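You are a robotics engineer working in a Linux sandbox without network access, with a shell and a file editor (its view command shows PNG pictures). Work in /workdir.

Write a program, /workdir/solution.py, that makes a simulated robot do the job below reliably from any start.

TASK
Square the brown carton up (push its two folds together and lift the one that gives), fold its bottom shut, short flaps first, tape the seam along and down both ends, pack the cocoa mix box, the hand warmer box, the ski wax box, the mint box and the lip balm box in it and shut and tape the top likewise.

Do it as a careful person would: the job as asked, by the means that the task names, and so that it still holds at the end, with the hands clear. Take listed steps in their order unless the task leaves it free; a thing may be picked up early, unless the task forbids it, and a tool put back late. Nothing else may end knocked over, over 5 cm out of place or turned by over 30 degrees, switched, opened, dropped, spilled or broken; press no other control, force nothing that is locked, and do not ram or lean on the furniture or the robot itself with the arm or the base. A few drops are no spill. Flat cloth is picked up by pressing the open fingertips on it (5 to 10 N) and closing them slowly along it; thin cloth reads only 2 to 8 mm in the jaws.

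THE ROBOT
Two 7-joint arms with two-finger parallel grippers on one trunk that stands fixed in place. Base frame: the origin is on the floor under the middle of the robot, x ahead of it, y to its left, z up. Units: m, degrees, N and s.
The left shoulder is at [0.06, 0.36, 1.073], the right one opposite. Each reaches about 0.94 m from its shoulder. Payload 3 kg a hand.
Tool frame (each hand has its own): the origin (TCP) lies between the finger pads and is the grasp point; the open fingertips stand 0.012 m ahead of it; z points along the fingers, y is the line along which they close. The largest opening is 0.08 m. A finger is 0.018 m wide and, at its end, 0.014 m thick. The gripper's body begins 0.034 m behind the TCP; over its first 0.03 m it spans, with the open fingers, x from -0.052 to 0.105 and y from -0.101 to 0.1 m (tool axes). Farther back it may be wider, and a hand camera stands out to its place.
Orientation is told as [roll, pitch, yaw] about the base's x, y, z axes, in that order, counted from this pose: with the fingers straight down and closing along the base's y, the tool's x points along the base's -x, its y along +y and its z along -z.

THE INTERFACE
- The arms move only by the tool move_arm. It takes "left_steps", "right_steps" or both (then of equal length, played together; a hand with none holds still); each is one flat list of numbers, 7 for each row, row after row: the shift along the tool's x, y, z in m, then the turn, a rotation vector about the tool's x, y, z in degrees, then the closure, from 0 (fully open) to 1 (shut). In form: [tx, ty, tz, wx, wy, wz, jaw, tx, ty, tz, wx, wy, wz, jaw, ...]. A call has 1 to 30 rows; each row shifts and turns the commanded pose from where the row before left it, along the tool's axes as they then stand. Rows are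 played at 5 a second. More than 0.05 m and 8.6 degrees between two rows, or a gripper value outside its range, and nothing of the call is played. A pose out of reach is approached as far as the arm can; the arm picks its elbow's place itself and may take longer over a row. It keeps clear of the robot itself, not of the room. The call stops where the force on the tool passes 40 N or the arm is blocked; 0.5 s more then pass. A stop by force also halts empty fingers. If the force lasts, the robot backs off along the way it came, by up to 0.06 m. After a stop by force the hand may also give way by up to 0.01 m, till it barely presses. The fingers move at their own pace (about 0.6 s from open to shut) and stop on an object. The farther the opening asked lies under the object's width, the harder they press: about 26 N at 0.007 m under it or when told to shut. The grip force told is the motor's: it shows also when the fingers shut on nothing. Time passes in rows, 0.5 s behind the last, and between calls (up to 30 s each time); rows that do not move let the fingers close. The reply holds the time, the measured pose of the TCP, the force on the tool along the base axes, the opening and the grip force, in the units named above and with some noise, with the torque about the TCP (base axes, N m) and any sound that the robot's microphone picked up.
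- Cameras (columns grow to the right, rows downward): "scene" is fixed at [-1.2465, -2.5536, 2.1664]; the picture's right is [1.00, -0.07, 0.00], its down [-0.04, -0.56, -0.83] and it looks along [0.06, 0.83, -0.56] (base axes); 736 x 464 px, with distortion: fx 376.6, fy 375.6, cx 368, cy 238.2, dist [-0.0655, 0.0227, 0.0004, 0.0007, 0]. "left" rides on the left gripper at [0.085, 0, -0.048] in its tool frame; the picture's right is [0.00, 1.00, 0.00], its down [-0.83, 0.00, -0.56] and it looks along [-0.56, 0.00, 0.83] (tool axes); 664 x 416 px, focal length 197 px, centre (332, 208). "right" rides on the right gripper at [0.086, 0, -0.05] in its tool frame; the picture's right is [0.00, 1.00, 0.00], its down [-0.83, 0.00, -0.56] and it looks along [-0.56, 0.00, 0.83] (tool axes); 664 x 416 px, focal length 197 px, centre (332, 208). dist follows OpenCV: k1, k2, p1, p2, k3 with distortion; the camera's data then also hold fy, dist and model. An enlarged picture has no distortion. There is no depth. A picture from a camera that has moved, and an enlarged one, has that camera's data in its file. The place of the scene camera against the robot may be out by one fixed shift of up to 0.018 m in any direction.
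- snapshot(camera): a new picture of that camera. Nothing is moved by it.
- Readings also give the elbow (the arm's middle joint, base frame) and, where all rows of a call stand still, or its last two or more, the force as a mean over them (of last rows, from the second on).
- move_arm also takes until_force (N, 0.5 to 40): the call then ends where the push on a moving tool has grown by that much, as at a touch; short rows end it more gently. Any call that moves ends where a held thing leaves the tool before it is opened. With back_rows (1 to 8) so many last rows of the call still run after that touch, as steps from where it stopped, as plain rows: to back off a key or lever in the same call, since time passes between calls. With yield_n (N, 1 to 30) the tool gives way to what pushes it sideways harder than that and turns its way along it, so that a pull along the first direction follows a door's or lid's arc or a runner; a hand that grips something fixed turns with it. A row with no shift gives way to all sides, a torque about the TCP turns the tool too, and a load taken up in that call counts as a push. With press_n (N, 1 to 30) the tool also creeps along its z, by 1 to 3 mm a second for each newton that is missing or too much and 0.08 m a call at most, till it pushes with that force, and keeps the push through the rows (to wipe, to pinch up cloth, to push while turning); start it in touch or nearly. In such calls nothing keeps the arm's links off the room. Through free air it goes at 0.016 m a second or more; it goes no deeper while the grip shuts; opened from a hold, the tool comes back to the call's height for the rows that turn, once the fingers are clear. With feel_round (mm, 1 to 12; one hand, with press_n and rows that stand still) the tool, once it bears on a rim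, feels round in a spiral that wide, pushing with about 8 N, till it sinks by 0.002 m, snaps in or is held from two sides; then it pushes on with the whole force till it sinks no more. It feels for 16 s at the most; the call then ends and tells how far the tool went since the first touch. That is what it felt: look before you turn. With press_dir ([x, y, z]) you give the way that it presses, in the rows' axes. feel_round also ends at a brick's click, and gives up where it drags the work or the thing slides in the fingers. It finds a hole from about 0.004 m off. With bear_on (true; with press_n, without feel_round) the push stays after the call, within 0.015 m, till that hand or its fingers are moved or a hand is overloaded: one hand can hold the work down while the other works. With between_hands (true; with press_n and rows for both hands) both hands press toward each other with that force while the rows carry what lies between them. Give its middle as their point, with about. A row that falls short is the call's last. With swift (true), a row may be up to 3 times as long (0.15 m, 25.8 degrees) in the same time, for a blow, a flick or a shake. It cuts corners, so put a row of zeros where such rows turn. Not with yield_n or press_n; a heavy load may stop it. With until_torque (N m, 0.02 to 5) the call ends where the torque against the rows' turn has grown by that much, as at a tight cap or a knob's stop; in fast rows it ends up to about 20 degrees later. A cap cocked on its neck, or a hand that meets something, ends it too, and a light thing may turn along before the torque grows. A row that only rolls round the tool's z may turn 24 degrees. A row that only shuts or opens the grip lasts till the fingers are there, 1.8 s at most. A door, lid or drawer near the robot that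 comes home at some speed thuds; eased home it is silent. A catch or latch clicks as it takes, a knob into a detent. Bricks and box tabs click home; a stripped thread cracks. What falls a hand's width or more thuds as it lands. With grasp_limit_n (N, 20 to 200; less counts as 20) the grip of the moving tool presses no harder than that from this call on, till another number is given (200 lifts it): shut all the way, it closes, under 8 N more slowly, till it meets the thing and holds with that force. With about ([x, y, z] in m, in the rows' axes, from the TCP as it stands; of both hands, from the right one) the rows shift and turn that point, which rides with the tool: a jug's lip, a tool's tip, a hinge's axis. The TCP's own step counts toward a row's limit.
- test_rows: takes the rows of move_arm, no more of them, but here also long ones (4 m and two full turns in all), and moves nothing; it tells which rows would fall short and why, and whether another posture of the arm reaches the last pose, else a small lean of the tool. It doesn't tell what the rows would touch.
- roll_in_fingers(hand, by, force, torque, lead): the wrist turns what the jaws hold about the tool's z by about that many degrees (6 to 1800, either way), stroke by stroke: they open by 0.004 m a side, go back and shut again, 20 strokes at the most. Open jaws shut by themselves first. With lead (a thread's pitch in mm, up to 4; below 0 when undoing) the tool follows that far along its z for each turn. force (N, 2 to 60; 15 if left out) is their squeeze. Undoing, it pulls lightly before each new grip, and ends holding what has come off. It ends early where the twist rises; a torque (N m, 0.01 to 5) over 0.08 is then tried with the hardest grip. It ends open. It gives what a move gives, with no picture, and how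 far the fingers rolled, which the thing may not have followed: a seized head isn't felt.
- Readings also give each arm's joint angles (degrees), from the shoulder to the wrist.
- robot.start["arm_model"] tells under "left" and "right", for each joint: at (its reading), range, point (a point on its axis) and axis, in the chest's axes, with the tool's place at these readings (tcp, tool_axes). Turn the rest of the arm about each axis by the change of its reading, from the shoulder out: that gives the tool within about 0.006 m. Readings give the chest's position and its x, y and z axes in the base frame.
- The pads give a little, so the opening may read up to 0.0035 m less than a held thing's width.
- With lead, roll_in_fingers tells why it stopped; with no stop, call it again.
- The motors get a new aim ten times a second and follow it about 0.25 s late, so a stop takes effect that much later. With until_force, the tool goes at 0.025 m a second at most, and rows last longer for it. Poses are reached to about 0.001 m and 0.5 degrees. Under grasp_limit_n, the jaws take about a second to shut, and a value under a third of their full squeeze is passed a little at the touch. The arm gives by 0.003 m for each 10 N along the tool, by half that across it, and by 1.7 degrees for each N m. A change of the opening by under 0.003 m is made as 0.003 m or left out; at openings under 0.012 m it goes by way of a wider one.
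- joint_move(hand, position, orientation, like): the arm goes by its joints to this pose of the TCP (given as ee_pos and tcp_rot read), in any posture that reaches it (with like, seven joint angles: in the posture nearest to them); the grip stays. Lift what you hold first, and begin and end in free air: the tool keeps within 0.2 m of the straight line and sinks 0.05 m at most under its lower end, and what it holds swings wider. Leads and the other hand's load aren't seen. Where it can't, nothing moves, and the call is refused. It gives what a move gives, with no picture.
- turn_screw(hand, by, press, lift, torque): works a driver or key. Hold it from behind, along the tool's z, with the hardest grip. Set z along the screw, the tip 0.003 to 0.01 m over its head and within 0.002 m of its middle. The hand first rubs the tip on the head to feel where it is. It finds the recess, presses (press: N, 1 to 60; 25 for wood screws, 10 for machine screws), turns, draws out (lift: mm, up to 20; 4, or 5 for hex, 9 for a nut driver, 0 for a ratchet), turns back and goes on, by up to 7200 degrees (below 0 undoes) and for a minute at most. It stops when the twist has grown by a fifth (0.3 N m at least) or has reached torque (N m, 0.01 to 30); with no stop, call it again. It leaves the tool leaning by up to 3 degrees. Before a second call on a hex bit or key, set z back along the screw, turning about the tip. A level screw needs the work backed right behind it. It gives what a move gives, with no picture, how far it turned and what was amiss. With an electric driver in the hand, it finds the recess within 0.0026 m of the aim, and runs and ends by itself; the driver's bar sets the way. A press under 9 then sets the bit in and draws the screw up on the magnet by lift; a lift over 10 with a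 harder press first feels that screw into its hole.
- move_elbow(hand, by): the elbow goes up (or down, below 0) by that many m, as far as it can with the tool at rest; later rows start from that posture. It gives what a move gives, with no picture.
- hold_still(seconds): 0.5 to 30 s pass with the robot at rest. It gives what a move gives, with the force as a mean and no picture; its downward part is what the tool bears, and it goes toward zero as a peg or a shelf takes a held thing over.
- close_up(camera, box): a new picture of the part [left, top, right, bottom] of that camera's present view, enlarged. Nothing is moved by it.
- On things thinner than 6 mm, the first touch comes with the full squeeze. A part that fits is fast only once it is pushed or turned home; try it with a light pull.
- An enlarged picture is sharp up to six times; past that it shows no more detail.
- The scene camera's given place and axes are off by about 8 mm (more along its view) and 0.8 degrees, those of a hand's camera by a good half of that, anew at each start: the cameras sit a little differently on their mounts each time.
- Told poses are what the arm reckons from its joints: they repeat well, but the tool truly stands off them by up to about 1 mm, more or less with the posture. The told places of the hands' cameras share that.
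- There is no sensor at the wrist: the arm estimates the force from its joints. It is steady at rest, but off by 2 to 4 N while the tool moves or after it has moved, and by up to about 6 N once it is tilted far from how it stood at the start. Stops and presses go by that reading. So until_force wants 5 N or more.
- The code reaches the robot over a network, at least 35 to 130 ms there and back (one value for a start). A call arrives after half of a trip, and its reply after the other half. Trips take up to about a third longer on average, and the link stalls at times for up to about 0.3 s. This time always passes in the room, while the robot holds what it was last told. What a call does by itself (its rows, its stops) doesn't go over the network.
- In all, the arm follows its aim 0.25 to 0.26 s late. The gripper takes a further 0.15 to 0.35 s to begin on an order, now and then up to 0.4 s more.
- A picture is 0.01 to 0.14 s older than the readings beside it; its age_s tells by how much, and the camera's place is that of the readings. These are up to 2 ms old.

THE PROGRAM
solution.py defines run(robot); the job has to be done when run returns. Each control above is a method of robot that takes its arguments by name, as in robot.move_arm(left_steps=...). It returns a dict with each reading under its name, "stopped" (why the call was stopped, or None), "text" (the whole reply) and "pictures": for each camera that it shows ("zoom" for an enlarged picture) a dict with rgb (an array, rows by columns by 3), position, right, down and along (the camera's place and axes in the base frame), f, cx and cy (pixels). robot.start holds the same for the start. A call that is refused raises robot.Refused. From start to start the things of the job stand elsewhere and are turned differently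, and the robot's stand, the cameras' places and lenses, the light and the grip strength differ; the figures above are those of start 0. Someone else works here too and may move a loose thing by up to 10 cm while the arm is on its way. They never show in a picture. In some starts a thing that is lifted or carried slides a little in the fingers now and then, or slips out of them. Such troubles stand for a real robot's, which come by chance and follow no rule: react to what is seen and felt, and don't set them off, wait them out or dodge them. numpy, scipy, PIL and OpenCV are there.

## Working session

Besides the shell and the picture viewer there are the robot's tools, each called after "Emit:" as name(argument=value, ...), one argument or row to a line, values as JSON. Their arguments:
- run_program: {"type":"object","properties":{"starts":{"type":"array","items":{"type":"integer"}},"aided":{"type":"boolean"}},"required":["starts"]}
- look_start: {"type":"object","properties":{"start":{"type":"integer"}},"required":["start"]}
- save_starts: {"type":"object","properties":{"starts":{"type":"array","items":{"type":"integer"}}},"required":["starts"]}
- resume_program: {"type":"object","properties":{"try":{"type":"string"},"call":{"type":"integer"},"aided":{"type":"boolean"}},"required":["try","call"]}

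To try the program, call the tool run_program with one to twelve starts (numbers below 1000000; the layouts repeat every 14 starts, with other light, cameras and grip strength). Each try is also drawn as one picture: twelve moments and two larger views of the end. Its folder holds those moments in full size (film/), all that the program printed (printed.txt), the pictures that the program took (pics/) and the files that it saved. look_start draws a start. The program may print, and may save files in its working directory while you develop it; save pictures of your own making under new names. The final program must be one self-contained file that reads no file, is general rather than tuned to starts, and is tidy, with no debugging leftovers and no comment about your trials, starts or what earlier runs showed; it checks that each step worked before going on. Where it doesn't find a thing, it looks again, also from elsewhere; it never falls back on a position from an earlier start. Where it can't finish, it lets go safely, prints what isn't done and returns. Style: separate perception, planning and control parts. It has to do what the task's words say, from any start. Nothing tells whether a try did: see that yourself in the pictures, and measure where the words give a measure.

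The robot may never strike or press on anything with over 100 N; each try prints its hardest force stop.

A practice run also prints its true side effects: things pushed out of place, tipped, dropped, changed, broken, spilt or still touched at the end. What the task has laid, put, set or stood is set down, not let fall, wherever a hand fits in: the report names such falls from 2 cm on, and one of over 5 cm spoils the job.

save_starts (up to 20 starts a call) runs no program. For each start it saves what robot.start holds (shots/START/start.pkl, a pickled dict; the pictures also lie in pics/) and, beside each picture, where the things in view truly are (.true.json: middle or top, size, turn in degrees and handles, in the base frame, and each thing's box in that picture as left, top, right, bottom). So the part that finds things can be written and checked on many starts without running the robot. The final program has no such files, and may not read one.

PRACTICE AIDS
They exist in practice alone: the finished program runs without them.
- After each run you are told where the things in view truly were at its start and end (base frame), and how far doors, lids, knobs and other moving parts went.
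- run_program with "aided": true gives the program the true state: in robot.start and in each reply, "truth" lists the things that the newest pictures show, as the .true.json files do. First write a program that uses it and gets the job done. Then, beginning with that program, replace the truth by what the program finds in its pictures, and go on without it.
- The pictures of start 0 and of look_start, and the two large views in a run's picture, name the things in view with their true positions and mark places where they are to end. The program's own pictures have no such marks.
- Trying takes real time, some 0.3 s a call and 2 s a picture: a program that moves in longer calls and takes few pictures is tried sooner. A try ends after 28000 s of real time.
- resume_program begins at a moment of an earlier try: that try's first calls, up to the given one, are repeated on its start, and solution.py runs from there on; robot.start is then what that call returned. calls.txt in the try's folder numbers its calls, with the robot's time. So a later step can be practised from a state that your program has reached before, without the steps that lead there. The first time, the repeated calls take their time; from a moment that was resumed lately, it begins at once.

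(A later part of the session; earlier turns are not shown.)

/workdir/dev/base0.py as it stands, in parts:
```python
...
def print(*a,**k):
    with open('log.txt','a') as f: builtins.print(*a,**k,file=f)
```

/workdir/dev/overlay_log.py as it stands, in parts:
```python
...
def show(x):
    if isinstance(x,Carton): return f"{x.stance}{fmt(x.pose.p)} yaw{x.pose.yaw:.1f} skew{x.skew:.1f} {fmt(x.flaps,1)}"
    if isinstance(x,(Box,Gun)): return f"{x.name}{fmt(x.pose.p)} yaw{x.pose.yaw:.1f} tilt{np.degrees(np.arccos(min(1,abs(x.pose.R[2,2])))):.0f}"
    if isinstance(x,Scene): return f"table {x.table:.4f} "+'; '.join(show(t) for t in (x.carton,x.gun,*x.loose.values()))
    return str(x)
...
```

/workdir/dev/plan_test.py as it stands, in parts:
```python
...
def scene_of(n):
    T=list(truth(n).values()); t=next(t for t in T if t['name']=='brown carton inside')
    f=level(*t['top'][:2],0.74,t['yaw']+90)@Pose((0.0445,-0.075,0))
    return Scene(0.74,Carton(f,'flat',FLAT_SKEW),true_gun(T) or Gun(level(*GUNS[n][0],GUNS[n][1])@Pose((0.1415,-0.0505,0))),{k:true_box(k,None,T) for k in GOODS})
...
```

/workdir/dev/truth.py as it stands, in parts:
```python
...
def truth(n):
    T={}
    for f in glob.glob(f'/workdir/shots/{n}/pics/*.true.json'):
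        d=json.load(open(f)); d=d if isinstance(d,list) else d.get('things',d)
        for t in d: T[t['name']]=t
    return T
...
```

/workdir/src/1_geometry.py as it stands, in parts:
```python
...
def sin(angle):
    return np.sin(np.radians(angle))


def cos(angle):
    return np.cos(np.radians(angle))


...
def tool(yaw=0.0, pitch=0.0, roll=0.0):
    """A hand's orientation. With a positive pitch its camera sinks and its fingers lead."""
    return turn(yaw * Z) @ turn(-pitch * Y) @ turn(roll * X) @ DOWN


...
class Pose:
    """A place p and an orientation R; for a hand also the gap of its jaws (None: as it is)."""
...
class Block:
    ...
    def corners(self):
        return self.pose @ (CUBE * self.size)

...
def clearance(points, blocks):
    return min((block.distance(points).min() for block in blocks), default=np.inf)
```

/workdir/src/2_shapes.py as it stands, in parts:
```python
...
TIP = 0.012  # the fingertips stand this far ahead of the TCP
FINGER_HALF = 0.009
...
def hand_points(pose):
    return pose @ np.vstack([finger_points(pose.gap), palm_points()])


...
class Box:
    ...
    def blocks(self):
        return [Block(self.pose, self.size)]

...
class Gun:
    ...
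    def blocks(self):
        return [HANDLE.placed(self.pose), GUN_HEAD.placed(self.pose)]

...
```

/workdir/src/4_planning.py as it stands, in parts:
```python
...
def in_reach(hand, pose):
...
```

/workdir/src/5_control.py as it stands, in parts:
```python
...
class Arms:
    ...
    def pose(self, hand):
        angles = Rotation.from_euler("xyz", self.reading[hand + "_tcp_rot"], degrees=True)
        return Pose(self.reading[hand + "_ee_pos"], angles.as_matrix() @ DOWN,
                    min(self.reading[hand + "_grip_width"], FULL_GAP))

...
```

```bash
cd /workdir; cat src/5_control.py src/6_job.py
```

```text
# ======================================================================================
# Control
# ======================================================================================

class Slipped(Trouble):
    """A held thing has left the fingers."""


class Arms:
    """Plays paths of hand poses on the robot and keeps its latest readings."""

    MAX_ROWS = 30

    def __init__(self, robot):
        self.robot = robot
        self.reading = dict(robot.start)
        self.aim = {hand: self.pose(hand) for hand in SIDE}  # the commanded poses
        self.heard = ""

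    def pose(self, hand):
        angles = Rotation.from_euler("xyz", self.reading[hand + "_tcp_rot"], degrees=True)
        return Pose(self.reading[hand + "_ee_pos"], angles.as_matrix() @ DOWN,
                    min(self.reading[hand + "_grip_width"], FULL_GAP))

    def twist(self, hand):
        """The hand's twist, counted through whole turns as its last joint has made them."""
        last_joint = self.reading[hand + "_joint angles"][6]
        return nearest(swing_and_twist(self.pose(hand).R)[1], SIDE[hand] * last_joint)

    def force(self, hand):
        return np.array(self.reading[hand + "_force"])

    def resync(self, hand):
        self.aim[hand] = self.pose(hand).with_gap(self.aim[hand].gap)

    def note(self, reply):
        self.reading.update(reply)
        self.heard += "".join(line for line in reply["text"].splitlines() if "heard" in line)
        return reply

    def wait(self, seconds):
        self.note(self.robot.hold_still(seconds=seconds))

    def move(self, paths, step=0.008, swing=5.0, **options):
        """Follows paths in rows of at most this step and swing. Tells if a touch ended it,
        where until_force asks for one; any other stop is a Trouble."""
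        rows, aims = self._rows(paths, step, swing)
        for first in range(0, len(aims), self.MAX_ROWS):
            last = min(first + self.MAX_ROWS, len(aims))
            steps = {hand + "_steps": np.ravel(rows[hand][first:last]).tolist() for hand in paths}
            reply = self.note(self.robot.move_arm(**steps, **options))
            self.aim.update(aims[last - 1])
            short = [hand for hand in paths if f"{hand} hand out of reach" in reply["text"]]
            missed = [hand for hand in short if self.pose(hand).apart(self.aim[hand])[0] > 0.012]
            for hand in paths if reply["stopped"] else short:
                self.resync(hand)
            if reply["stopped"]:
                if "as much as was asked" in reply["stopped"]:
                    return True
                raise Trouble(reply["stopped"])
            if missed:
                raise Trouble(f"the {missed[0]} arm cannot reach a pose")
        return False

    def grip(self, hand, gap, **options):
        self.move({hand: [self.aim[hand].with_gap(gap)]}, **options)

    def _rows(self, paths, step, swing):
        """The rows for move_arm by hand, and the commanded poses after each row."""
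        rows, aims = {hand: [] for hand in paths}, []
        now = {hand: self.aim[hand] for hand in paths}
        for leg in zip(*paths.values()):
            starts, goals = now, dict(zip(paths, leg))
            count = max(np.divide(starts[hand].apart(goal), (step, swing)).max()
                        for hand, goal in goals.items())
            count = max(int(np.ceil(count - 1e-6)), 1)
            for share in np.arange(1, count + 1) / count:
                after = {hand: starts[hand].toward(goal, share) for hand, goal in goals.items()}
                for hand, pose in after.items():
                    change = now[hand].inverse() @ pose
                    rows[hand].append([*change.p, *turn_vector(change.R), 1 - pose.gap / FULL_GAP])
                aims.append(after)
                now = after
        return rows, aims


# ======================================================================================
# The job
# ======================================================================================

class Job:
    """The steps of the work. Each looks first, acts, and checks what came of it."""

    def __init__(self, robot):
        self.arms, self.eyes = Arms(robot), Eyes(robot)
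        self.scene = None
        self.held = None  # a hand, and the thing that it holds with its pose in the tool frame
        self.gun_home = None

    def steps(self):
        def shutting(end):
            return [(f"fold the short {end} flaps", self.fold_short),
                    (f"fold the long {end} flaps", self.fold_long),
                    (f"tape the {end}", self.tape)]

        return [("find the things", self.survey),
                ("make room for the carton", self.make_room),
                ("square the carton up", self.square),
                ("stand the carton bottom up", self.turn_over),
                ("spread the long bottom flaps", self.spread),
                *shutting("bottom"),
                ("tip the carton on its end", self.turn_over),
                ("stand the carton upright", self.turn_over),
                ("spread the long top flaps", self.spread),
                *[(f"pack the {name}", lambda name=name: self.pack(name)) for name in GOODS],
                *shutting("top")]

    # ---- Getting about ----

    def travel(self, goals):
        for hand in goals:
            self.arms.resync(hand)
        load = self.held[1] if self.held and self.held[0] in goals else None
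        twists = {hand: self.arms.twist(hand) for hand in goals}
        self.arms.move(transit(self.scene, self.arms.aim, twists, goals, load), 0.036, 8)

    def park(self, *hands):
        self.travel({hand: parked(hand, self.scene.table) for hand in hands})

    def approach(self, plan, update):
        """Brings hands to the start of a plan, and looks from there. Plans anew for as long
        as that shows the work to lie elsewhere. Gives the rest of the paths."""
        paths = plan()
        for _ in range(5):
            self.travel({hand: path[0] for hand, path in paths.items()})
            update(self.eyes.look(*paths))
            paths = plan()
            if all(np.less(self.arms.aim[hand].apart(path[0]), (0.015, 8)).all()
                   for hand, path in paths.items()):
                self.arms.move(part(paths, 0, 1))
                return part(paths, 1)
        raise Trouble("the work does not stay where it is seen")

    def approach_carton(self, plan):
        def update(views):
            if not is_there(self.scene.carton, views):
                self.see_carton()

        return self.approach(lambda: plan(self.scene.carton), update)

    # ---- Looking ----

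    def survey(self):
        """Finds the things, the table's height and the true places of the hands' cameras."""
        arms = self.arms
        height = max(SHOULDER[2], *(arms.pose(hand).p[2] for hand in SIDE))
        arms.move({hand: [arms.aim[hand] + (height - arms.aim[hand].p[2]) * Z,
                          Pose((0.6, WORK_PLACE[1] + 0.24 * side, SHOULDER[2]), tool(), FULL_GAP)]
                   for hand, side in SIDE.items()}, 0.036, 8)
        views = self.eyes.look(*SIDE)
        self.scene = find_things(views)
        for yaw in (-25, 50, 120):
            self.travel({hand: self.scene.carton.pose @ Pose(
                (0, 0.16 * side, 0.26), tool(-side * yaw, 10), FULL_GAP) for hand, side in SIDE.items()})
            views += self.eyes.look(*SIDE)
        self.scene = find_things(views, self.feel_table())
        self.gun_home = self.scene.gun.pose

    def feel_table(self):
        """The table's height, by a light touch at a free spot near the carton."""
        scene = self.scene
        spots = [Pose((x, y, scene.table + TIP), tool(), 0.0)
                 for x in np.arange(0.58, 0.8, 0.04) for y in np.arange(-0.44, 0.37, 0.04)]
        blocks = scene.blocks()
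        spot = max(spots, key=lambda pose: clearance(hand_points(pose), blocks))
        hand = "left" if spot.p[1] > WORK_PLACE[1] else "right"
        self.travel({hand: spot + 0.05 * Z})
        self.arms.move({hand: [spot + 0.015 * Z]})
        if not self.arms.move({hand: [spot + -0.02 * Z]}, 0.003, until_force=6):
            raise Trouble("the table is not felt where it is seen")
        table = self.arms.pose(hand).p[2] - TIP - 0.0005
        self.arms.move({hand: [spot + 0.05 * Z]}, 0.02)
        return table

    def see_carton(self, bends=()):
        self.travel(carton_viewpoints(self.scene.carton))
        carton = find_carton(self.eyes.look(*SIDE), self.scene.carton, bends)
        if carton is None:
            raise Trouble("the carton is not seen as it should be")
        self.scene.carton = carton
        return carton

    def see_box(self, name, views):
        box = find_box(views, self.scene.loose[name])
        if box is None:
            raise Trouble(f"the {name} is not seen")
        self.scene.loose[name] = box

    def see_gun(self, views):
        gun = find_gun(views, self.scene.gun)
        if gun is None:
            raise Trouble("the tape gun is not seen")
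        self.scene.gun = gun

    def see_held(self):
        """Measures how the held thing sits in the fingers. Gives the view."""
        hand, thing = self.held
        views, pose = self.eyes.look(hand), self.arms.pose(hand)
        seen = find_held(views, replace(thing, pose=pose @ thing.pose), pose)
        if seen is None:
            raise Trouble(f"the {thing.name} is not seen in the hand")
        self.held = hand, replace(seen, pose=pose.inverse() @ seen.pose)
        return views

    # ---- Making room ----

    def make_room(self):
        """Slides boxes that are in the way, or could not be grasped later, to better places."""
        scene = self.scene
        grips = {name: useful_grips(packing_scene(scene, name), name) for name in GOODS}
        for _ in range(12):
            room = needed_room(scene)
            futures = {name: packing_scene(scene, name) for name in GOODS}

            def is_good(box, margin=0.012):
                return (clearance(room, box.blocks()) > margin
                        and grasping(futures[box.name], box, grips[box.name], margin))

            awkward = [box for box in scene.loose.values() if not is_good(box, 0.005)]
            if not awkward:
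                return
            movable = next((box for box in awkward if sliding(scene, box, is_good)), None)
            if movable is None:
                raise Trouble(f"there is no room for the {awkward[0].name}")
            self.slide(movable.name, is_good)
        raise Trouble("the boxes do not stay out of the way")

    def slide(self, name, is_good):
        hand = hand_for(self.scene.loose[name])

        def plan():
            poses = sliding(self.scene, self.scene.loose[name], is_good)
            if poses is None:
                raise Trouble(f"the {name} cannot be slid to a better place")
            start, end = poses
            return {hand: [start + 0.07 * Z, start + 0.01 * Z, start + -0.005 * Z,
                           end + -0.005 * Z, end + 0.08 * Z]}

        self.park(*(other for other in SIDE if other != hand))
        paths = self.approach(plan, lambda views: self.see_box(name, views))
        self.arms.move(part(paths, 0, 1), 0.012)
        self.arms.move(part(paths, 1, 2), 0.004)
        self.arms.move(part(paths, 2), 0.01)
        shift = paths[hand][2] @ paths[hand][1].inverse()
        self.scene.loose[name] = Box(name, shift @ self.scene.loose[name].pose)
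        self.see_box(name, self.eyes.look(hand))

    # ---- The carton ----

    def square(self):
        arms = self.arms
        paths = self.approach_carton(squaring_start)
        arms.move(part(paths, 0, 1), 0.012)
        if not arms.move({"right": paths["right"][1:]}, 0.02, until_force=8):
            raise Trouble("the carton's folds are not felt")
        (over, back, leave), squared = squaring(self.scene.carton, arms.aim["left"],
                                                arms.pose("right"))
        arms.move(over, 0.012, 8)
        arms.wait(10)  # card keeps more of a fold that is held for a while
        arms.move(back, 0.012, 8)
        self.scene.carton = squared
        arms.move(leave, 0.012)
        if abs(self.see_carton().skew) > 20:
            raise Trouble("the carton has not stayed square")

    def turn_over(self):
        self.approach_carton(lambda carton: turning_over(carton, self.scene.table)[0][0][0])
        stages, result = turning_over(self.scene.carton, self.scene.table)
        for paths, step in stages[1:]:
            self.arms.move(paths, step)
        self.scene.carton = result
        self.see_carton()

    def spread(self):
        paths = self.approach_carton(spreading)
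        self.arms.move(part(paths, 0, -1))
        self.arms.wait(10)
        self.arms.move(part(paths, -1), 0.02)
        self.scene.carton = self.scene.carton.bent(LONG_FLAPS, SPREAD)
        if self.see_carton(LONG_FLAPS).flaps[LONG_FLAPS].max() > -45:
            raise Trouble("the long flaps have not stayed spread")

    def fold_short(self):
        paths = self.approach_carton(folding_short)
        self.arms.move(part(paths, 0, 1), 0.012)
        self.arms.move(part(paths, 1, -1), 0.006)
        self.arms.wait(12)
        self.arms.move(part(paths, -1), 0.02)
        self.scene.carton = self.scene.carton.bent(SHORT_FLAPS, 60)
        if self.see_carton(SHORT_FLAPS).flaps[SHORT_FLAPS].min() < 40:
            raise Trouble("the short flaps have not stayed folded")

    def fold_long(self):
        """The short flaps are held down until the first long flap lies on them."""
        arms = self.arms
        self.park("left")
        hold = self.approach_carton(holding_short)
        arms.move(part(hold, 0, 1))
        carton = self.scene.carton = self.scene.carton.bent(SHORT_FLAPS, 90)
        folds = {}
        for hand, number in zip(SIDE, LONG_FLAPS):
            folds.update(folding_long(carton, hand))
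            self.travel({hand: folds[hand][0]})
            arms.move({hand: folds[hand][1:-1]})
            self.scene.carton = self.scene.carton.bent([number], 90)
            if hand == "left":
                arms.move(part(hold, 1), 0.02)
        arms.wait(10)
        arms.move(part(folds, -1), 0.015)
        self.scene.carton = self.scene.carton.bent(LONG_FLAPS, 50)
        if self.see_carton(LONG_FLAPS).flaps[LONG_FLAPS].min() < 28:
            raise Trouble("the long flaps have not stayed folded")

    # ---- Taping ----

    def tape(self):
        arms = self.arms
        self.park("right")
        arms.move(self.approach_carton(holding_seam), 0.006)
        self.scene.carton = self.scene.carton.bent(LONG_FLAPS, 90)
        self.travel({"right": carton_viewpoints(self.scene.carton)["right"] + -0.06 * Y})
        carton = find_carton(self.eyes.look(*SIDE), self.scene.carton) or self.scene.carton
        self.scene.carton = carton
        self.take_gun()
        stages, beside = taping(carton), holding_beside_seam(carton)

        def guide(*names):
            for poses, step in (stages[name] for name in names):
                grip = self.held[1].pose.inverse()
                arms.move({"right": [pose @ grip for pose in poses]}, step, 6)

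        self.travel({"right": stages["ready"][0][0] @ self.held[1].pose.inverse()})
        guide("over")
        self.see_held()
        guide("behind", "stick", "far end")
        arms.move(part(beside, 0, 1), 0.01)
        arms.move(part(beside, 1, 4), 0.03, 8)
        arms.move(part(beside, 4, 5), 0.005)
        arms.heard = ""
        guide("seam", "near end", "cut")
        if "snap" not in arms.heard:
            raise Trouble("the tape has not been cut")
        guide("off", "away")
        arms.move(part(beside, 5), 0.015)
        self.put_gun_back()
        if self.see_carton(LONG_FLAPS).flaps[LONG_FLAPS].min() < 82:
            raise Trouble("the tape does not hold the flaps")

    def take_gun(self):
        arms = self.arms

        def plan():
            grasp = gun_grasp(self.scene.gun)
            return {"right": [grasp + 0.08 * Z, grasp + 0.016 * Z, grasp + -0.008 * Z]}

        paths = self.approach(plan, self.see_gun)
        arms.move(part(paths, 0, 1), 0.012)
        arms.move(part(paths, 1), 0.001, until_force=10)
        arms.grip("right", 0.0, grasp_limit_n=200)
        if abs(arms.pose("right").gap - HANDLE.size[1]) > 0.006:
            arms.grip("right", FULL_GAP)
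            raise Trouble("the tape gun's handle is not in the fingers")
        self.held = "right", Gun(arms.pose("right").inverse() @ self.scene.gun.pose)
        arms.move({"right": [arms.aim["right"] + 0.06 * Z]}, 0.015)

    def put_gun_back(self):
        arms = self.arms
        self.travel({"right": self.gun_home @ self.held[1].pose.inverse() + 0.05 * Z})
        self.see_held()
        down = self.gun_home @ self.held[1].pose.inverse()
        arms.move({"right": [down + 0.015 * Z]})
        arms.move({"right": [down + -0.01 * Z]}, 0.002, until_force=8)
        arms.grip("right", 0.048)
        self.held, self.scene.gun = None, Gun(self.gun_home)
        arms.move({"right": [arms.aim["right"] + 0.08 * Z]}, 0.015)
        self.see_gun(self.eyes.look("right"))

    # ---- Packing ----

    def pack(self, name):
        arms, scene = self.arms, self.scene
        hand, grips = hand_for(scene.loose[name]), useful_grips(scene, name)
        self.park(*(other for other in SIDE if other != hand))
        if grasping(scene, scene.loose[name], grips) is None:
            self.slide(name, lambda box: grasping(scene, box, grips, 0.012))

        def plan_grasp():
            found = grasping(scene, scene.loose[name], grips)
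            if found is None:
                raise Trouble(f"the {name} cannot be grasped where it lies")
            grasp, scene.loose[name] = found
            return {hand: [grasp + 0.07 * Z, grasp]}

        arms.move(self.approach(plan_grasp, lambda views: self.see_box(name, views)), 0.01)
        arms.grip(hand, 0.0, grasp_limit_n=20)
        box = scene.loose[name]
        if abs(arms.pose(hand).gap - box.size[1]) > 0.005:
            arms.grip(hand, FULL_GAP)
            raise Trouble(f"the {name} is not in the fingers")
        self.held = hand, Box(name, arms.pose(hand).inverse() @ box.pose)
        arms.move({hand: [arms.aim[hand] + 0.05 * Z]}, 0.012)

        def plan_release():
            release = setting_down(scene, self.held[1])[0].with_gap(0.0)
            return {hand: [release + 0.14 * Z, release + 0.03 * Z, release]}

        def update(views):
            self.see_held()
            if not is_there(scene.carton, views):
                scene.carton = find_carton(views, scene.carton) or scene.carton

        paths = self.approach(plan_release, update)
        arms.move(part(paths, 0, 1), 0.012)
        arms.move(part(paths, 1), 0.004)
        arms.grip(hand, box.size[1] + RELEASE_PLAY)
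        self.held = None
        del scene.loose[name]
        box = Box(name, slot(scene, name) + box.size[2] / 2 * Z)
        arms.move({hand: [arms.aim[hand] + 0.13 * Z]}, 0.015)
        seen = find_packed(self.eyes.look(hand), box, scene)
        if seen is None:
            raise Trouble(f"the {name} does not lie well in the carton")
        scene.packed[name] = seen


def run(robot):
    job = Job(robot)
    steps = job.steps()
    for index, (what, step) in enumerate(steps):
        try:
            step()
        except Trouble as trouble:
            print(f"Could not {what}: {trouble}.")
            print("Not done: " + "; ".join(what for what, _ in steps[index:]) + ".")
            return
    job.park(*SIDE)
```

```bash
cd /workdir; cat dev/build.sh dev/overlay_log.py dev/overlay_truth.py dev/plan_test.py; cat dev/last.sh
```

```text
#!/bin/bash
# build.sh [overlay ...]
cd /workdir; cat src/[1-6]_*.py > solution.py
for o in "$@"; do cat dev/overlay_$o.py >> solution.py; done
python3 -m py_compile solution.py && wc -l solution.py


# ---------------- development overlay: logging ----------------
import builtins, json, pickle, os, time, traceback
from scipy.optimize import least_squares
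def log(*a):
    with open('log.txt','a') as f: builtins.print(*a,file=f)
DEV=dict(truth=[],n=0,job=None,call=0,shots=[],t=0)
def fmt(v,k=1000): return str(np.round(np.asarray(v,float)*k).astype(int).tolist()).replace(', ',',')
def brief():
    s={t['name'].replace('brown carton ','').replace(' flap','').replace(' bottom','B').replace(' top','T').replace('ack','').replace('ront','').replace('eft','').replace('ight',''):round(t['now']) for t in DEV['truth'] if 'now' in t and abs(t['now'])>1 and t['name'] not in('brown carton right wall','brown carton back wall')}
    t=TT('brown carton')
    return ' '.join(f'{k}{v}' for k,v in sorted(s.items()))+(f" {fmt(t['centre'])}{t['yaw']:.0f}/{t['tilt']}" if t else '')
def TT(name): return next((t for t in DEV['truth'] if t['name']==name),None)
class Spy:
    def __init__(s,robot): s._r=robot; s.start=robot.start; s.Refused=robot.Refused; DEV['truth']=robot.start.get('truth') or []
    def __getattr__(s,name):
        f=getattr(s._r,name)
        def call(**kw):
            r=f(**kw); DEV['call']+=1; DEV['t']=r.get('time',DEV['t'])
            if name=='snapshot':
                DEV['shots'].append(dict(call=DEV['call'],hand=kw['camera'],truth=r.get('truth'),pic={k:v for k,v in r['pictures'][kw['camera']].items() if k!='rgb'},reading={k:v for k,v in DEV['job'].arms.reading.items() if k not in('truth','pictures','arm_model','text')}))
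                r['pictures'][kw['camera']]['call']=DEV['call']
                cv2.imwrite(f"s{DEV['call']:03d}.png",np.asarray(r['pictures'][kw['camera']]['rgb'])[:,:,::-1])
                if 'truth' in r:
                    fresh={t['name']:t for t in (DEV['truth'] if DEV.get('lastsnap')==DEV['call']-1 else [])}; fresh.update({t['name']:t for t in r['truth']}); DEV['truth']=list(fresh.values()); DEV['lastsnap']=DEV['call']
            else:
                if 'truth' in r: DEV['truth']=r['truth']
                hs=[h for h in SIDE if h+'_steps' in kw]
                who=[x.name for x in traceback.extract_stack()[-5:-1] if x.name not in('move','note','<lambda>','call','wrapped','run')]
                extra=[l for l in r['text'].split('\n') if l.strip() and not l.startswith(('left_','right_','chest','time')) and 'joints allow' not in l]
                log(f"  {DEV['call']} t{r.get('time')} {'>'.join(who[-2:])}",' '.join(f"{h[0]}{fmt(r[h+'_ee_pos'])}F{fmt(r[h+'_force'],1)}w{r[h+'_grip_width']*1000:.0f}" for h in hs),brief(),*[e[:150] for e in extra])
            return r
        return call
def plain(x):
    if isinstance(x,Pose): return ('Pose',x.p,x.R,x.gap)
    if isinstance(x,Box): return ('Box',x.name,plain(x.pose))
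    if isinstance(x,Gun): return ('Gun',plain(x.pose))
    if isinstance(x,Carton): return ('Carton',plain(x.pose),x.stance,x.skew,x.flaps)
    if isinstance(x,Scene): return ('Scene',x.table,plain(x.carton),plain(x.gun),plain(x.loose),plain(x.packed))
    if isinstance(x,dict): return ('View',x['call']) if 'rgb' in x else {k:plain(v) for k,v in x.items()}
    if hasattr(x,'rgb'): return ('View',x.call)
    if isinstance(x,(list,tuple)): return [plain(v) for v in x]
    return x
DEV['cases']=[]
def show(x):
    if isinstance(x,Carton): return f"{x.stance}{fmt(x.pose.p)} yaw{x.pose.yaw:.1f} skew{x.skew:.1f} {fmt(x.flaps,1)}"
    if isinstance(x,(Box,Gun)): return f"{x.name}{fmt(x.pose.p)} yaw{x.pose.yaw:.1f} tilt{np.degrees(np.arccos(min(1,abs(x.pose.R[2,2])))):.0f}"
    if isinstance(x,Scene): return f"table {x.table:.4f} "+'; '.join(show(t) for t in (x.carton,x.gun,*x.loose.values()))
    return str(x)
_Job_init=Job.__init__
def _init(s,robot): _Job_init(s,robot); DEV['job']=s
Job.__init__=_init
_steps=Job.steps
def _logged_steps(s):
    def wrap(what,f):
        def wrapped():
            log(f"== {what} (call {DEV['call']}, t {DEV['t']})")
            DEV.setdefault('states',{})[DEV['call']]=(what,plain(s.scene),plain(s.gun_home),plain(getattr(s.eyes,'mounts',None)))
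            try: f()
            except Trouble as t: log('TROUBLE',what,t); raise
        return wrapped
    return [(w,wrap(w,f)) for w,f in _steps(s)]
Job.steps=_logged_steps
_run=run
def run(robot):
    t0=time.time()
    try: _run(Spy(robot))
    except Exception: log(traceback.format_exc()); raise
    finally:
        pickle.dump({k:DEV.get(k) for k in ('shots','cases','states')},open('dev.pkl','wb')); log(f"END call {DEV['call']} t {DEV['t']} real {time.time()-t0:.0f} cpu {time.process_time():.0f}")


# ---------------- development overlay: sight from the truth ----------------
def true_box(name,guess=None,truth=None):
    t=next((t for t in (truth or DEV['truth']) if t['name']==name),None)
    if t is None: return None
    yaw=t['yaw'] if guess is None else nearest(t['yaw'],guess.pose.yaw,180)
    if t['tilt']>3: log('   tilted',t)
    return Box(name,level(*t['centre'],yaw))
def true_gun(truth=None):
    t=next((t for t in (truth or DEV['truth']) if t['name']=='red tape gun'),None)
    if t is not None and t['tilt']>3: log('   tilted',t)
    return t and Gun(level(*t['centre'],t['yaw'])@Pose((0.1415,-0.0505,0)))
def true_carton(guess,truth=None):
    truth=truth or DEV['truth']
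    ts=[t for t in truth if t['name'].startswith('brown carton') and 'centre' in t]
    if len(ts)<3: return None
    P=np.array([t['centre'] for t in ts]); best=None
    def make(x): return Carton(guess.pose@level(x[0],x[1],0,x[2]*300),guess.stance,guess.skew+(x[3]*300 if guess.stance!='flat' else 0),guess.flaps+x[4:]*1000*(guess.stance!='flat'))
    def cen(c): return np.array([b.pose.p for b in c.blocks()])
    C0=cen(guess); wall=np.array([not t['name'].endswith('flap') for t in ts]); 
    for sh in [np.zeros(3)]+[P[wall][0]-c for c in C0[:4] if wall.any()]:
        x=np.zeros(12); x[:2]=(sh@guess.pose.R)[:2]
        for it in range(2):
            D=np.linalg.norm(P[:,None]-cen(make(x))[None],axis=2); D[wall,4:]+=1; D[~wall,:4]+=1; idx=D.argmin(1)
            r=least_squares(lambda x:np.r_[(cen(make(x))[idx]-P).ravel(),x[3:]*0.02],x,max_nfev=6); x=r.x
        if best is None or r.cost<best[0]: best=(r.cost,x)
        if best[0]<1e-6*len(ts)*3: break
    rms=np.sqrt(2*best[0]/len(ts))
    if rms>0.003: log(f'   true carton rms {rms:.4f}')
    return make(best[1]) if rms<0.01 else None
def true_held(guess):
    t=TT('red tape gun' if isinstance(guess,Gun) else guess.name)
    if t is None: return guess
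    if isinstance(guess,Gun):
        h,c=np.array(t['handles'][0]),np.array(t['centre']); h0,c0=np.array([-0.235,0.033,0]),np.array([-0.1415,0.0505,0]); G=guess.pose.R
        ax=np.cross(unit(G@(c0-h0)),unit(c-h)); n=G[:,1]; G=turn(np.degrees(ax@n)*n)@G
        return Gun(Pose((h+c)/2-G@(h0+c0)/2,G))
    R=guess.pose.R; now=np.degrees(np.arcsin(R[2,0])); want=t['tilt']*(1 if now>-1 else -1)
    return Box(guess.name,Pose(t['centre'],R@turn((now-want)*Y) if abs(now-want)>1.5 else R))
def recorded(kind,f):
    def g(views,*a):
        out=f(views,*a); DEV['cases'].append((kind,plain(views),plain(a),plain(out),DEV['truth']))
        extra=''
        if kind=='held': d=a[0].pose.inverse()@out.pose; extra=f' moved{fmt(d.p)} {fmt(turn_vector(d.R),1)}'
        elif kind in('box','gun','packed','carton') and out is not None and a[0].pose.apart(out.pose)[0]>0.006: extra=' MOVED %.3f %.0f'%a[0].pose.apart(out.pose)
        log(f'   see {kind}:',show(out),extra); return out
    return g
def _things(views,table=0.74):
    T={t['name']:t for s in DEV['shots'] for t in s['truth']}; T=list(T.values()); t=next(t for t in T if t['name']=='brown carton inside')
    f=level(*t['top'][:2],table,t['yaw']+90)@Pose((0.0445,-0.075,0)); c=true_carton(Carton(f,'flat',FLAT_SKEW),T)
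    log('   leaflet',[(t['centre'],t['size'],t['yaw']) for t in T if t['name']=='leaflet'])
    return Scene(table,c,true_gun(T),{n:true_box(n,None,T) for n in GOODS})
def _there(views,c):
    t=true_carton(c); return t is None or (t.pose.apart(c.pose)[0]<0.005 and t.pose.apart(c.pose)[1]<3)
find_things=recorded('things',_things)
find_carton=recorded('carton',lambda v,g,bends=():true_carton(g))
_is=recorded('there',_there); is_there=lambda c,v:_is(v,c)
find_box=recorded('box',lambda v,g:true_box(g.name,g))
find_gun=recorded('gun',lambda v,g:true_gun())
find_held=recorded('held',lambda v,g,p:true_held(g))
find_packed=recorded('packed',lambda v,g,s:true_box(g.name,g))
import sys,time; sys.path.insert(0,'/workdir'); sys.path.insert(0,'/workdir/dev')
from solution import *
from truth import truth
np.set_printoptions(suppress=True,precision=3,linewidth=200)
GUNS={0:([0.76,-0.53,0.769],0),4:([0.76,-0.53,0.769],0),13:([0.76,-0.53,0.769],0)}
def scene_of(n):
    T=list(truth(n).values()); t=next(t for t in T if t['name']=='brown carton inside')
    f=level(*t['top'][:2],0.74,t['yaw']+90)@Pose((0.0445,-0.075,0))
    return Scene(0.74,Carton(f,'flat',FLAT_SKEW),true_gun(T) or Gun(level(*GUNS[n][0],GUNS[n][1])@Pose((0.1415,-0.0505,0))),{k:true_box(k,None,T) for k in GOODS})
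if __name__=='__main__':
    scene=scene_of(5); t0=time.time()
    grips={name:useful_grips(packing_scene(scene,name),name) for name in GOODS}; print(time.time()-t0)
    for name,gs in grips.items():
        for g in gs:
            p,short=setting_down(packing_scene(scene,name),Box(name,g.inverse())); q=work_pose(.74).inverse()@p
            print(name,g.p,'pitch %.0f'%np.degrees(np.arcsin(g.R[0,2])),'-> tcp',q.p,'pitch %.0f'%np.degrees(np.arcsin(-q.R[2,0])),'short %.3f'%short)
    for n in range(14):
        scene=scene_of(n); t0=time.time(); out=[]
        for _ in range(12):
            room=needed_room(scene); futures={name:packing_scene(scene,name) for name in GOODS}
            def is_good(box,margin=0.012): return clearance(room,box.blocks())>margin and grasping(futures[box.name],box,grips[box.name],margin)
            awk=[b for b in scene.loose.values() if not is_good(b,0.005)]
            if not awk: break
            for b in awk:
                s=sliding(scene,b,is_good)
                if s: break
            else: out.append(f'STUCK {[b.name for b in awk]}'); break
            nb=Box(b.name,s[1]@s[0].inverse()@b.pose); out.append(f"{b.name.split()[0]}({'room' if clearance(room,b.blocks())<0.005 else 'grasp'}) {fmt((nb.pose.p-b.pose.p)[:2])} {nearest(nb.pose.yaw-b.pose.yaw,0):.0f} gap{s[0].gap*1000:.0f} tilt{np.degrees(np.arccos(-s[0].R[2,2])):.0f}"); scene.loose[b.name]=nb
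        print(n,'%.1fs'%(time.time()-t0),' | '.join(out))
#!/bin/bash
# newest run folder
ls -d /workdir/runs/*/ | sort -V | tail -${1:-1} | head -1
```

```bash
cd /workdir; dev/build.sh log truth; time python3 dev/plan_test.py; cat dev/lay.py | head -40; cat dev/tools.py dev/m.py dev/truth.py dev/show.sh
```

```text
1357 solution.py
4.247424125671387
cocoa mix box [0.036 0.    0.014] pitch -25 -> tcp [ 0.051 -0.004  0.077] pitch 5 short -0.002
cocoa mix box [0.036 0.    0.014] pitch -31 -> tcp [ 0.044 -0.008  0.083] pitch 5 short -0.002
cocoa mix box [0.036 0.    0.014] pitch -37 -> tcp [ 0.042 -0.008  0.084] pitch -0 short -0.002
cocoa mix box [0.036 0.    0.014] pitch -18 -> tcp [ 0.053 -0.003  0.077] pitch 10 short 0.000
cocoa mix box [0.036 0.    0.014] pitch -10 -> tcp [ 0.056 -0.001  0.082] pitch 15 short 0.008
hand warmer box [0.    0.    0.014] pitch 0 -> tcp [ 0.043 -0.008  0.073] pitch -0 short -0.002
hand warmer box [0.    0.    0.014] pitch 10 -> tcp [ 0.046 -0.007  0.077] pitch 5 short -0.002
hand warmer box [0.    0.    0.014] pitch -10 -> tcp [ 0.037 -0.011  0.081] pitch -0 short -0.002
hand warmer box [0.034 0.    0.014] pitch 0 -> tcp [0.059 0.    0.1  ] pitch 20 short -0.002
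hand warmer box [0.    0.    0.014] pitch 20 -> tcp [ 0.049 -0.005  0.081] pitch 10 short -0.002
hand warmer box [0.034 0.    0.014] pitch -10 -> tcp [ 0.054 -0.002  0.106] pitch 15 short -0.002
hand warmer box [0.034 0.    0.014] pitch -18 -> tcp [ 0.051 -0.004  0.109] pitch 10 short -0.002
hand warmer box [0.034 0.    0.014] pitch -25 -> tcp [ 0.049 -0.005  0.111] pitch 5 short -0.002
hand warmer box [0.034 0.    0.014] pitch -31 -> tcp [ 0.048 -0.005  0.112] pitch -0 short -0.002
hand warmer box [0.034 0.    0.014] pitch -37 -> tcp [ 0.041 -0.009  0.117] pitch -0 short -0.002
ski wax box [0.032 0.    0.01 ] pitch -37 -> tcp [-0.042  0.015  0.076] pitch 5 short -0.002
ski wax box [0.032 0.    0.01 ] pitch -31 -> tcp [-0.043  0.015  0.079] pitch 10 short 0.002
ski wax box [0.032 0.    0.01 ] pitch -25 -> tcp [-0.049  0.011  0.078] pitch 10 short 0.006
mint box [0.024 0.    0.008] pitch -18 -> tcp [-0.052  0.01   0.081] pitch 10 short -0.002
mint box [0.024 0.    0.008] pitch -25 -> tcp [-0.051  0.011  0.082] pitch 5 short -0.002
mint box [0.024 0.    0.008] pitch -31 -> tcp [-0.046  0.013  0.087] pitch 5 short -0.002
mint box [0.024 0.    0.008] pitch -37 -> tcp [-0.045  0.013  0.087] pitch -0 short -0.002
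mint box [0.024 0.    0.008] pitch -10 -> tcp [-0.055  0.009  0.084] pitch 15 short 0.004
mint box [0.    0.    0.008] pitch 20 -> tcp [-0.052  0.01   0.075] pitch 5 short 0.010
lip balm box [0.    0.    0.007] pitch 0 -> tcp [-0.046  0.013  0.075] pitch -0 short -0.002
lip balm box [0.021 0.    0.007] pitch 0 -> tcp [-0.059  0.006  0.09 ] pitch 15 short -0.002
lip balm box [0.    0.    0.007] pitch 10 -> tcp [-0.048  0.012  0.078] pitch 5 short -0.002
lip balm box [0.    0.    0.007] pitch -10 -> tcp [-0.043  0.015  0.081] pitch -0 short -0.002
lip balm box [0.021 0.    0.007] pitch -10 -> tcp [-0.057  0.008  0.094] pitch 10 short -0.002
lip balm box [0.    0.    0.007] pitch 20 -> tcp [-0.049  0.011  0.081] pitch 10 short -0.002
lip balm box [0.021 0.    0.007] pitch -18 -> tcp [-0.051  0.01   0.101] pitch 10 short -0.002
lip balm box [0.021 0.    0.007] pitch -25 -> tcp [-0.05   0.011  0.102] pitch 5 short -0.002
lip balm box [0.021 0.    0.007] pitch -31 -> tcp [-0.049  0.011  0.103] pitch -0 short -0.002
lip balm box [0.021 0.    0.007] pitch -37 -> tcp [-0.045  0.014  0.107] pitch -0 short -0.002
0 0.4s cocoa(grasp) [40,0] 0 gap57 tilt0 | ski(grasp) [0,0] 30 gap47 tilt0 | lip(grasp) [0,20] 0 gap32 tilt15
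1 0.3s ski(grasp) [0,0] 30 gap47 tilt0 | lip(grasp) [0,0] 60 gap32 tilt30
2 0.3s cocoa(grasp) [20,20] 0 gap57 tilt0 | mint(room) [-20,0] 0 gap32 tilt0 | lip(room) [20,-20] 0 gap27 tilt0
3 1.1s mint(grasp) [80,0] 0 gap0 tilt30 | lip(grasp) [20,0] -30 gap27 tilt0
4 0.3s cocoa(grasp) [-40,40] 0 gap57 tilt30 | mint(room) [0,-40] 0 gap32 tilt0
5 0.7s cocoa(grasp) [0,0] -30 gap57 tilt0 | mint(grasp) [-40,0] -30 gap32 tilt0 | lip(grasp) [-20,0] 0 gap27 tilt15
6 3.8s mint(grasp) [60,40] 30 gap32 tilt0 | STUCK ['lip balm box']
7 0.3s mint(room) [0,-20] 0 gap32 tilt0 | lip(grasp) [-60,0] 0 gap27 tilt30
8 0.3s lip(grasp) [-20,-20] 30 gap27 tilt0
9 0.7s cocoa(grasp) [-40,120] -30 gap57 tilt30 | ski(grasp) [0,0] 30 gap47 tilt0 | mint(room) [-40,-40] 0 gap32 tilt0
10 0.3s ski(grasp) [40,20] 30 gap47 tilt0
11 1.0s cocoa(grasp) [-40,0] 0 gap57 tilt15 | mint(grasp) [-60,0] 0 gap32 tilt0 | lip(grasp) [0,0] -30 gap32 tilt15
12 0.2s cocoa(grasp) [-60,0] 0 gap56 tilt15
13 0.0s 
import sys; sys.path.insert(0,'dev')
from truth import *
import cv2
S=420
def px(p): return (int((0.5-p[1])*S),int((1.12-p[0])*S))
def rect(c,s,yaw):
    a=np.radians(yaw); u=np.array([np.cos(a),np.sin(a)]); v=np.array([-u[1],u[0]])
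    return np.array([px(np.array(c[:2])+i*u*s[0]/2+j*v*s[1]/2) for i,j in ((1,1),(1,-1),(-1,-1),(-1,1))])
col={'cocoa':(200,80,0),'hand':(0,140,255),'ski':(0,220,220),'mint':(0,170,0),'lip':(0,0,220),'red':(0,0,130),'leaf':(90,90,90)}
ims=[]
for n in range(14):
    T=truth(n); im=np.full((int(0.66*S),int(1.18*S),3),235,np.uint8)
    t=dict(T['brown carton inside']); a=np.radians(t['yaw']); u=-np.array([np.cos(a),np.sin(a)]); t['centre']=np.array(t['top'][:2])+0.0445*np.array([u[1],-u[0]])
    cv2.fillPoly(im,[rect(np.array(t['centre'][:2])-0.075*u,(0.37,0.251),t['yaw'])],(130,170,200))
    for k,t in T.items():
        if k.split()[0][:5] in col or k[:4] in col:
            c=col.get(k.split()[0][:5]) or col[k[:4]]
            cv2.fillPoly(im,[rect(t['centre'],t['size'],t['yaw'])],c)
    cv2.polylines(im,[rect((0.66,-0.06),(0.223,0.154),-15),rect((0.66,-0.06),(0.223,0.30),-15)],True,(0,0,0),1)
    cv2.line(im,px((0.52,0.5)),px((0.52,-0.7)),(0,0,0)); cv2.putText(im,str(n),(5,20),0,0.7,(0,0,0),2); cv2.rectangle(im,(0,0),im.shape[1::-1],(0,0,0))
    ims.append(im)
    s=start(n); print(n,{k:(v['rgb'].shape[:2],round(v['f'],1),v['cx'],v['cy'],v.get('dist')) for k,v in s['pictures'].items() if k!='scene'}, s['chest position'] if 'chest position' in s else '', [k for k in s['pictures']['left'] if k not in('rgb',)] if n==0 else '')
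ims.append(np.zeros_like(ims[0]))
cv2.imwrite('v/lay.png',np.vstack([np.hstack(ims[i:i+3]) for i in range(0,15,3)]))
import json,cv2,numpy as np,pickle,sys
sys.path.insert(0,'/workdir/dev')
from base0 import *
def load(f):
    f=f.replace('.png','')
    p=json.load(open(f+'.json')); p['rgb']=cv2.imread(f+'.png')[:,:,::-1].copy()
    for k in ('position','right','down','along'): p[k]=np.array(p[k])
    return p
def ortho(pic,o,ex,ey,xr,yr,res=0.0005,grid=0.01):
    xs=np.arange(xr[0],xr[1],res); ys=np.arange(yr[1],yr[0],-res)
    X,Y=np.meshgrid(xs,ys); P=np.array(o)+X[...,None]*np.array(ex)+Y[...,None]*np.array(ey)
    uv=project(pic,P.reshape(-1,3)).reshape(*X.shape,2).astype(np.float32)
    im=cv2.remap(pic['rgb'],uv[...,0]-0.5,uv[...,1]-0.5,cv2.INTER_CUBIC)
    if grid:
        for gx in np.arange(np.ceil(xr[0]/grid),xr[1]/grid):
            for gy in np.arange(np.ceil(yr[0]/grid),yr[1]/grid):
                c=(int(round((gx*grid-xr[0])/res)),int(round((yr[1]-gy*grid)/res)))
                big=gx%5==0 and gy%5==0
                cv2.circle(im,c,2 if big else 1,(0,255,255) if not big else (0,0,255),-1)
                if big: cv2.putText(im,f'{gx*grid*1000:.0f},{gy*grid*1000:.0f}',(c[0]+3,c[1]-3),0,0.35,(0,0,255),1)
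    return im
def wr(f,im): cv2.imwrite(f,np.ascontiguousarray(im[:,:,::-1]))
import sys,cv2,numpy as np,os
# montage: m.py out cols [scale] files...   (hand pictures are turned by 180 if name ends with @)
out=sys.argv[1]; cols=int(sys.argv[2]); sc=float(sys.argv[3]); ims=[]
for f in sys.argv[4:]:
    fl=f.endswith('@'); f=f.rstrip('@')
    im=cv2.imread(f)
    if im is None: continue
    if fl: im=im[::-1,::-1].copy()
    im=cv2.resize(im,None,fx=sc,fy=sc,interpolation=cv2.INTER_AREA if sc<1 else cv2.INTER_CUBIC)
    cv2.putText(im,os.path.basename(f)[:-4],(3,14),0,0.5,(0,0,0),3); cv2.putText(im,os.path.basename(f)[:-4],(3,14),0,0.5,(0,255,255),1); ims.append(im)
h=max(i.shape[0] for i in ims); w=max(i.shape[1] for i in ims)
rows=(len(ims)+cols-1)//cols
M=np.zeros((rows*h,cols*w,3),np.uint8)
for k,i in enumerate(ims): M[k//cols*h:k//cols*h+i.shape[0],k%cols*w:k%cols*w+i.shape[1]]=i
cv2.imwrite(out,M); print(M.shape)
import json,glob,pickle,numpy as np
def truth(n):
    T={}
    for f in glob.glob(f'/workdir/shots/{n}/pics/*.true.json'):
        d=json.load(open(f)); d=d if isinstance(d,list) else d.get('things',d)
        for t in d: T[t['name']]=t
    return T
def start(n): return pickle.load(open(f'/workdir/shots/{n}/start.pkl','rb'))
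#!/bin/bash
cd /workdir; P=$(dev/last.sh); echo $P; cat $P/log.txt $P/printed.txt | cut -c1-${W:-260}
python3 dev/m.py v/a.png ${1:-3} ${2:-0.7} $(ls $P/pics/*.png | grep -v 000_ | sort )
real	0m16.910s
user	0m16.713s
sys	0m0.118s
```

```bash
cd /workdir; python3 dev/lay.py >/dev/null; cat > /tmp/t6.py <<'E'
import sys; sys.path.insert(0,'/workdir/dev')
from plan_test import *
sc=scene_of(6)
for b in sc.loose.values(): print(show(b))
print(show(sc.carton),show(sc.gun))
print([ (t['centre'],t['size'],t['yaw']) for t in truth(6).values() if 'leaf' in t['name']])
box=sc.loose['lip balm box']; blocks=sc.blocks(without=[box.name])
length,width,height=box.size
for pitch,yaw in product((0,15,30,40,50),(90,270,60,120,240,300,0,180,30,150,210,330)):
    span = min(length / max(abs(sin(yaw)), 1e-3), width / max(abs(cos(yaw)), 1e-3))
    grip = Pose((height / 2 + TIP * cos(pitch) + FINGER_HALF * sin(pitch)) * Z, tool(yaw, pitch), max(span - 0.048, 0.0))
    grip += np.multiply(grip.p - grip @ (FINGER_HALF * (pitch > 0), 0, TIP), (1, 1, 0))
    p=box.pose@grip; cloud=hand_points(p)
    print(pitch,yaw,[in_reach('right',p+u*Z) for u in (0,0.08,0.16)],'%.3f'%(cloud[:, 0] - 0.25 * (cloud[:, 2] - 0.74)).max(), '%.3f'%(box.blocks()[0].corners()[:, 0].max() + 0.015), '%.3f'%clearance(cloud,blocks))
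E
python3 /tmp/t6.py | awk 'NR<9 || /True/'
```

```text
cocoa mix box[863,242,758] yaw4.0 tilt0
hand warmer box[724,287,758] yaw5.0 tilt0
ski wax box[594,288,754] yaw97.0 tilt0
mint box[751,-291,752] yaw48.0 tilt0
lip balm box[892,-193,751] yaw-94.0 tilt0
flat[691,9,740] yaw-16.0 skew88.0 [0,0,0,0,0,0,0,0] tape gun[857,-466,769] yaw6.0 tilt0
[([1.055, -0.1, 0.873], [0.42, 0.193, 0.265], -92.0)]
0 90 [np.False_, np.False_, np.False_] 0.928 0.930 0.061
30 90 [np.True_, np.True_, np.True_] 0.902 0.930 0.020
30 60 [np.True_, np.True_, np.True_] 0.932 0.930 0.020
30 120 [np.True_, np.True_, np.True_] 0.920 0.930 0.015
30 150 [np.True_, np.True_, np.True_] 0.959 0.930 0.018
40 90 [np.True_, np.True_, np.True_] 0.899 0.930 0.002
40 60 [np.True_, np.True_, np.True_] 0.924 0.930 0.003
40 120 [np.True_, np.True_, np.True_] 0.911 0.930 -0.002
40 150 [np.True_, np.True_, np.True_] 0.953 0.930 0.012
50 60 [np.True_, np.True_, np.True_] 0.917 0.930 0.001
50 150 [np.True_, np.True_, np.True_] 0.949 0.930 0.012
```

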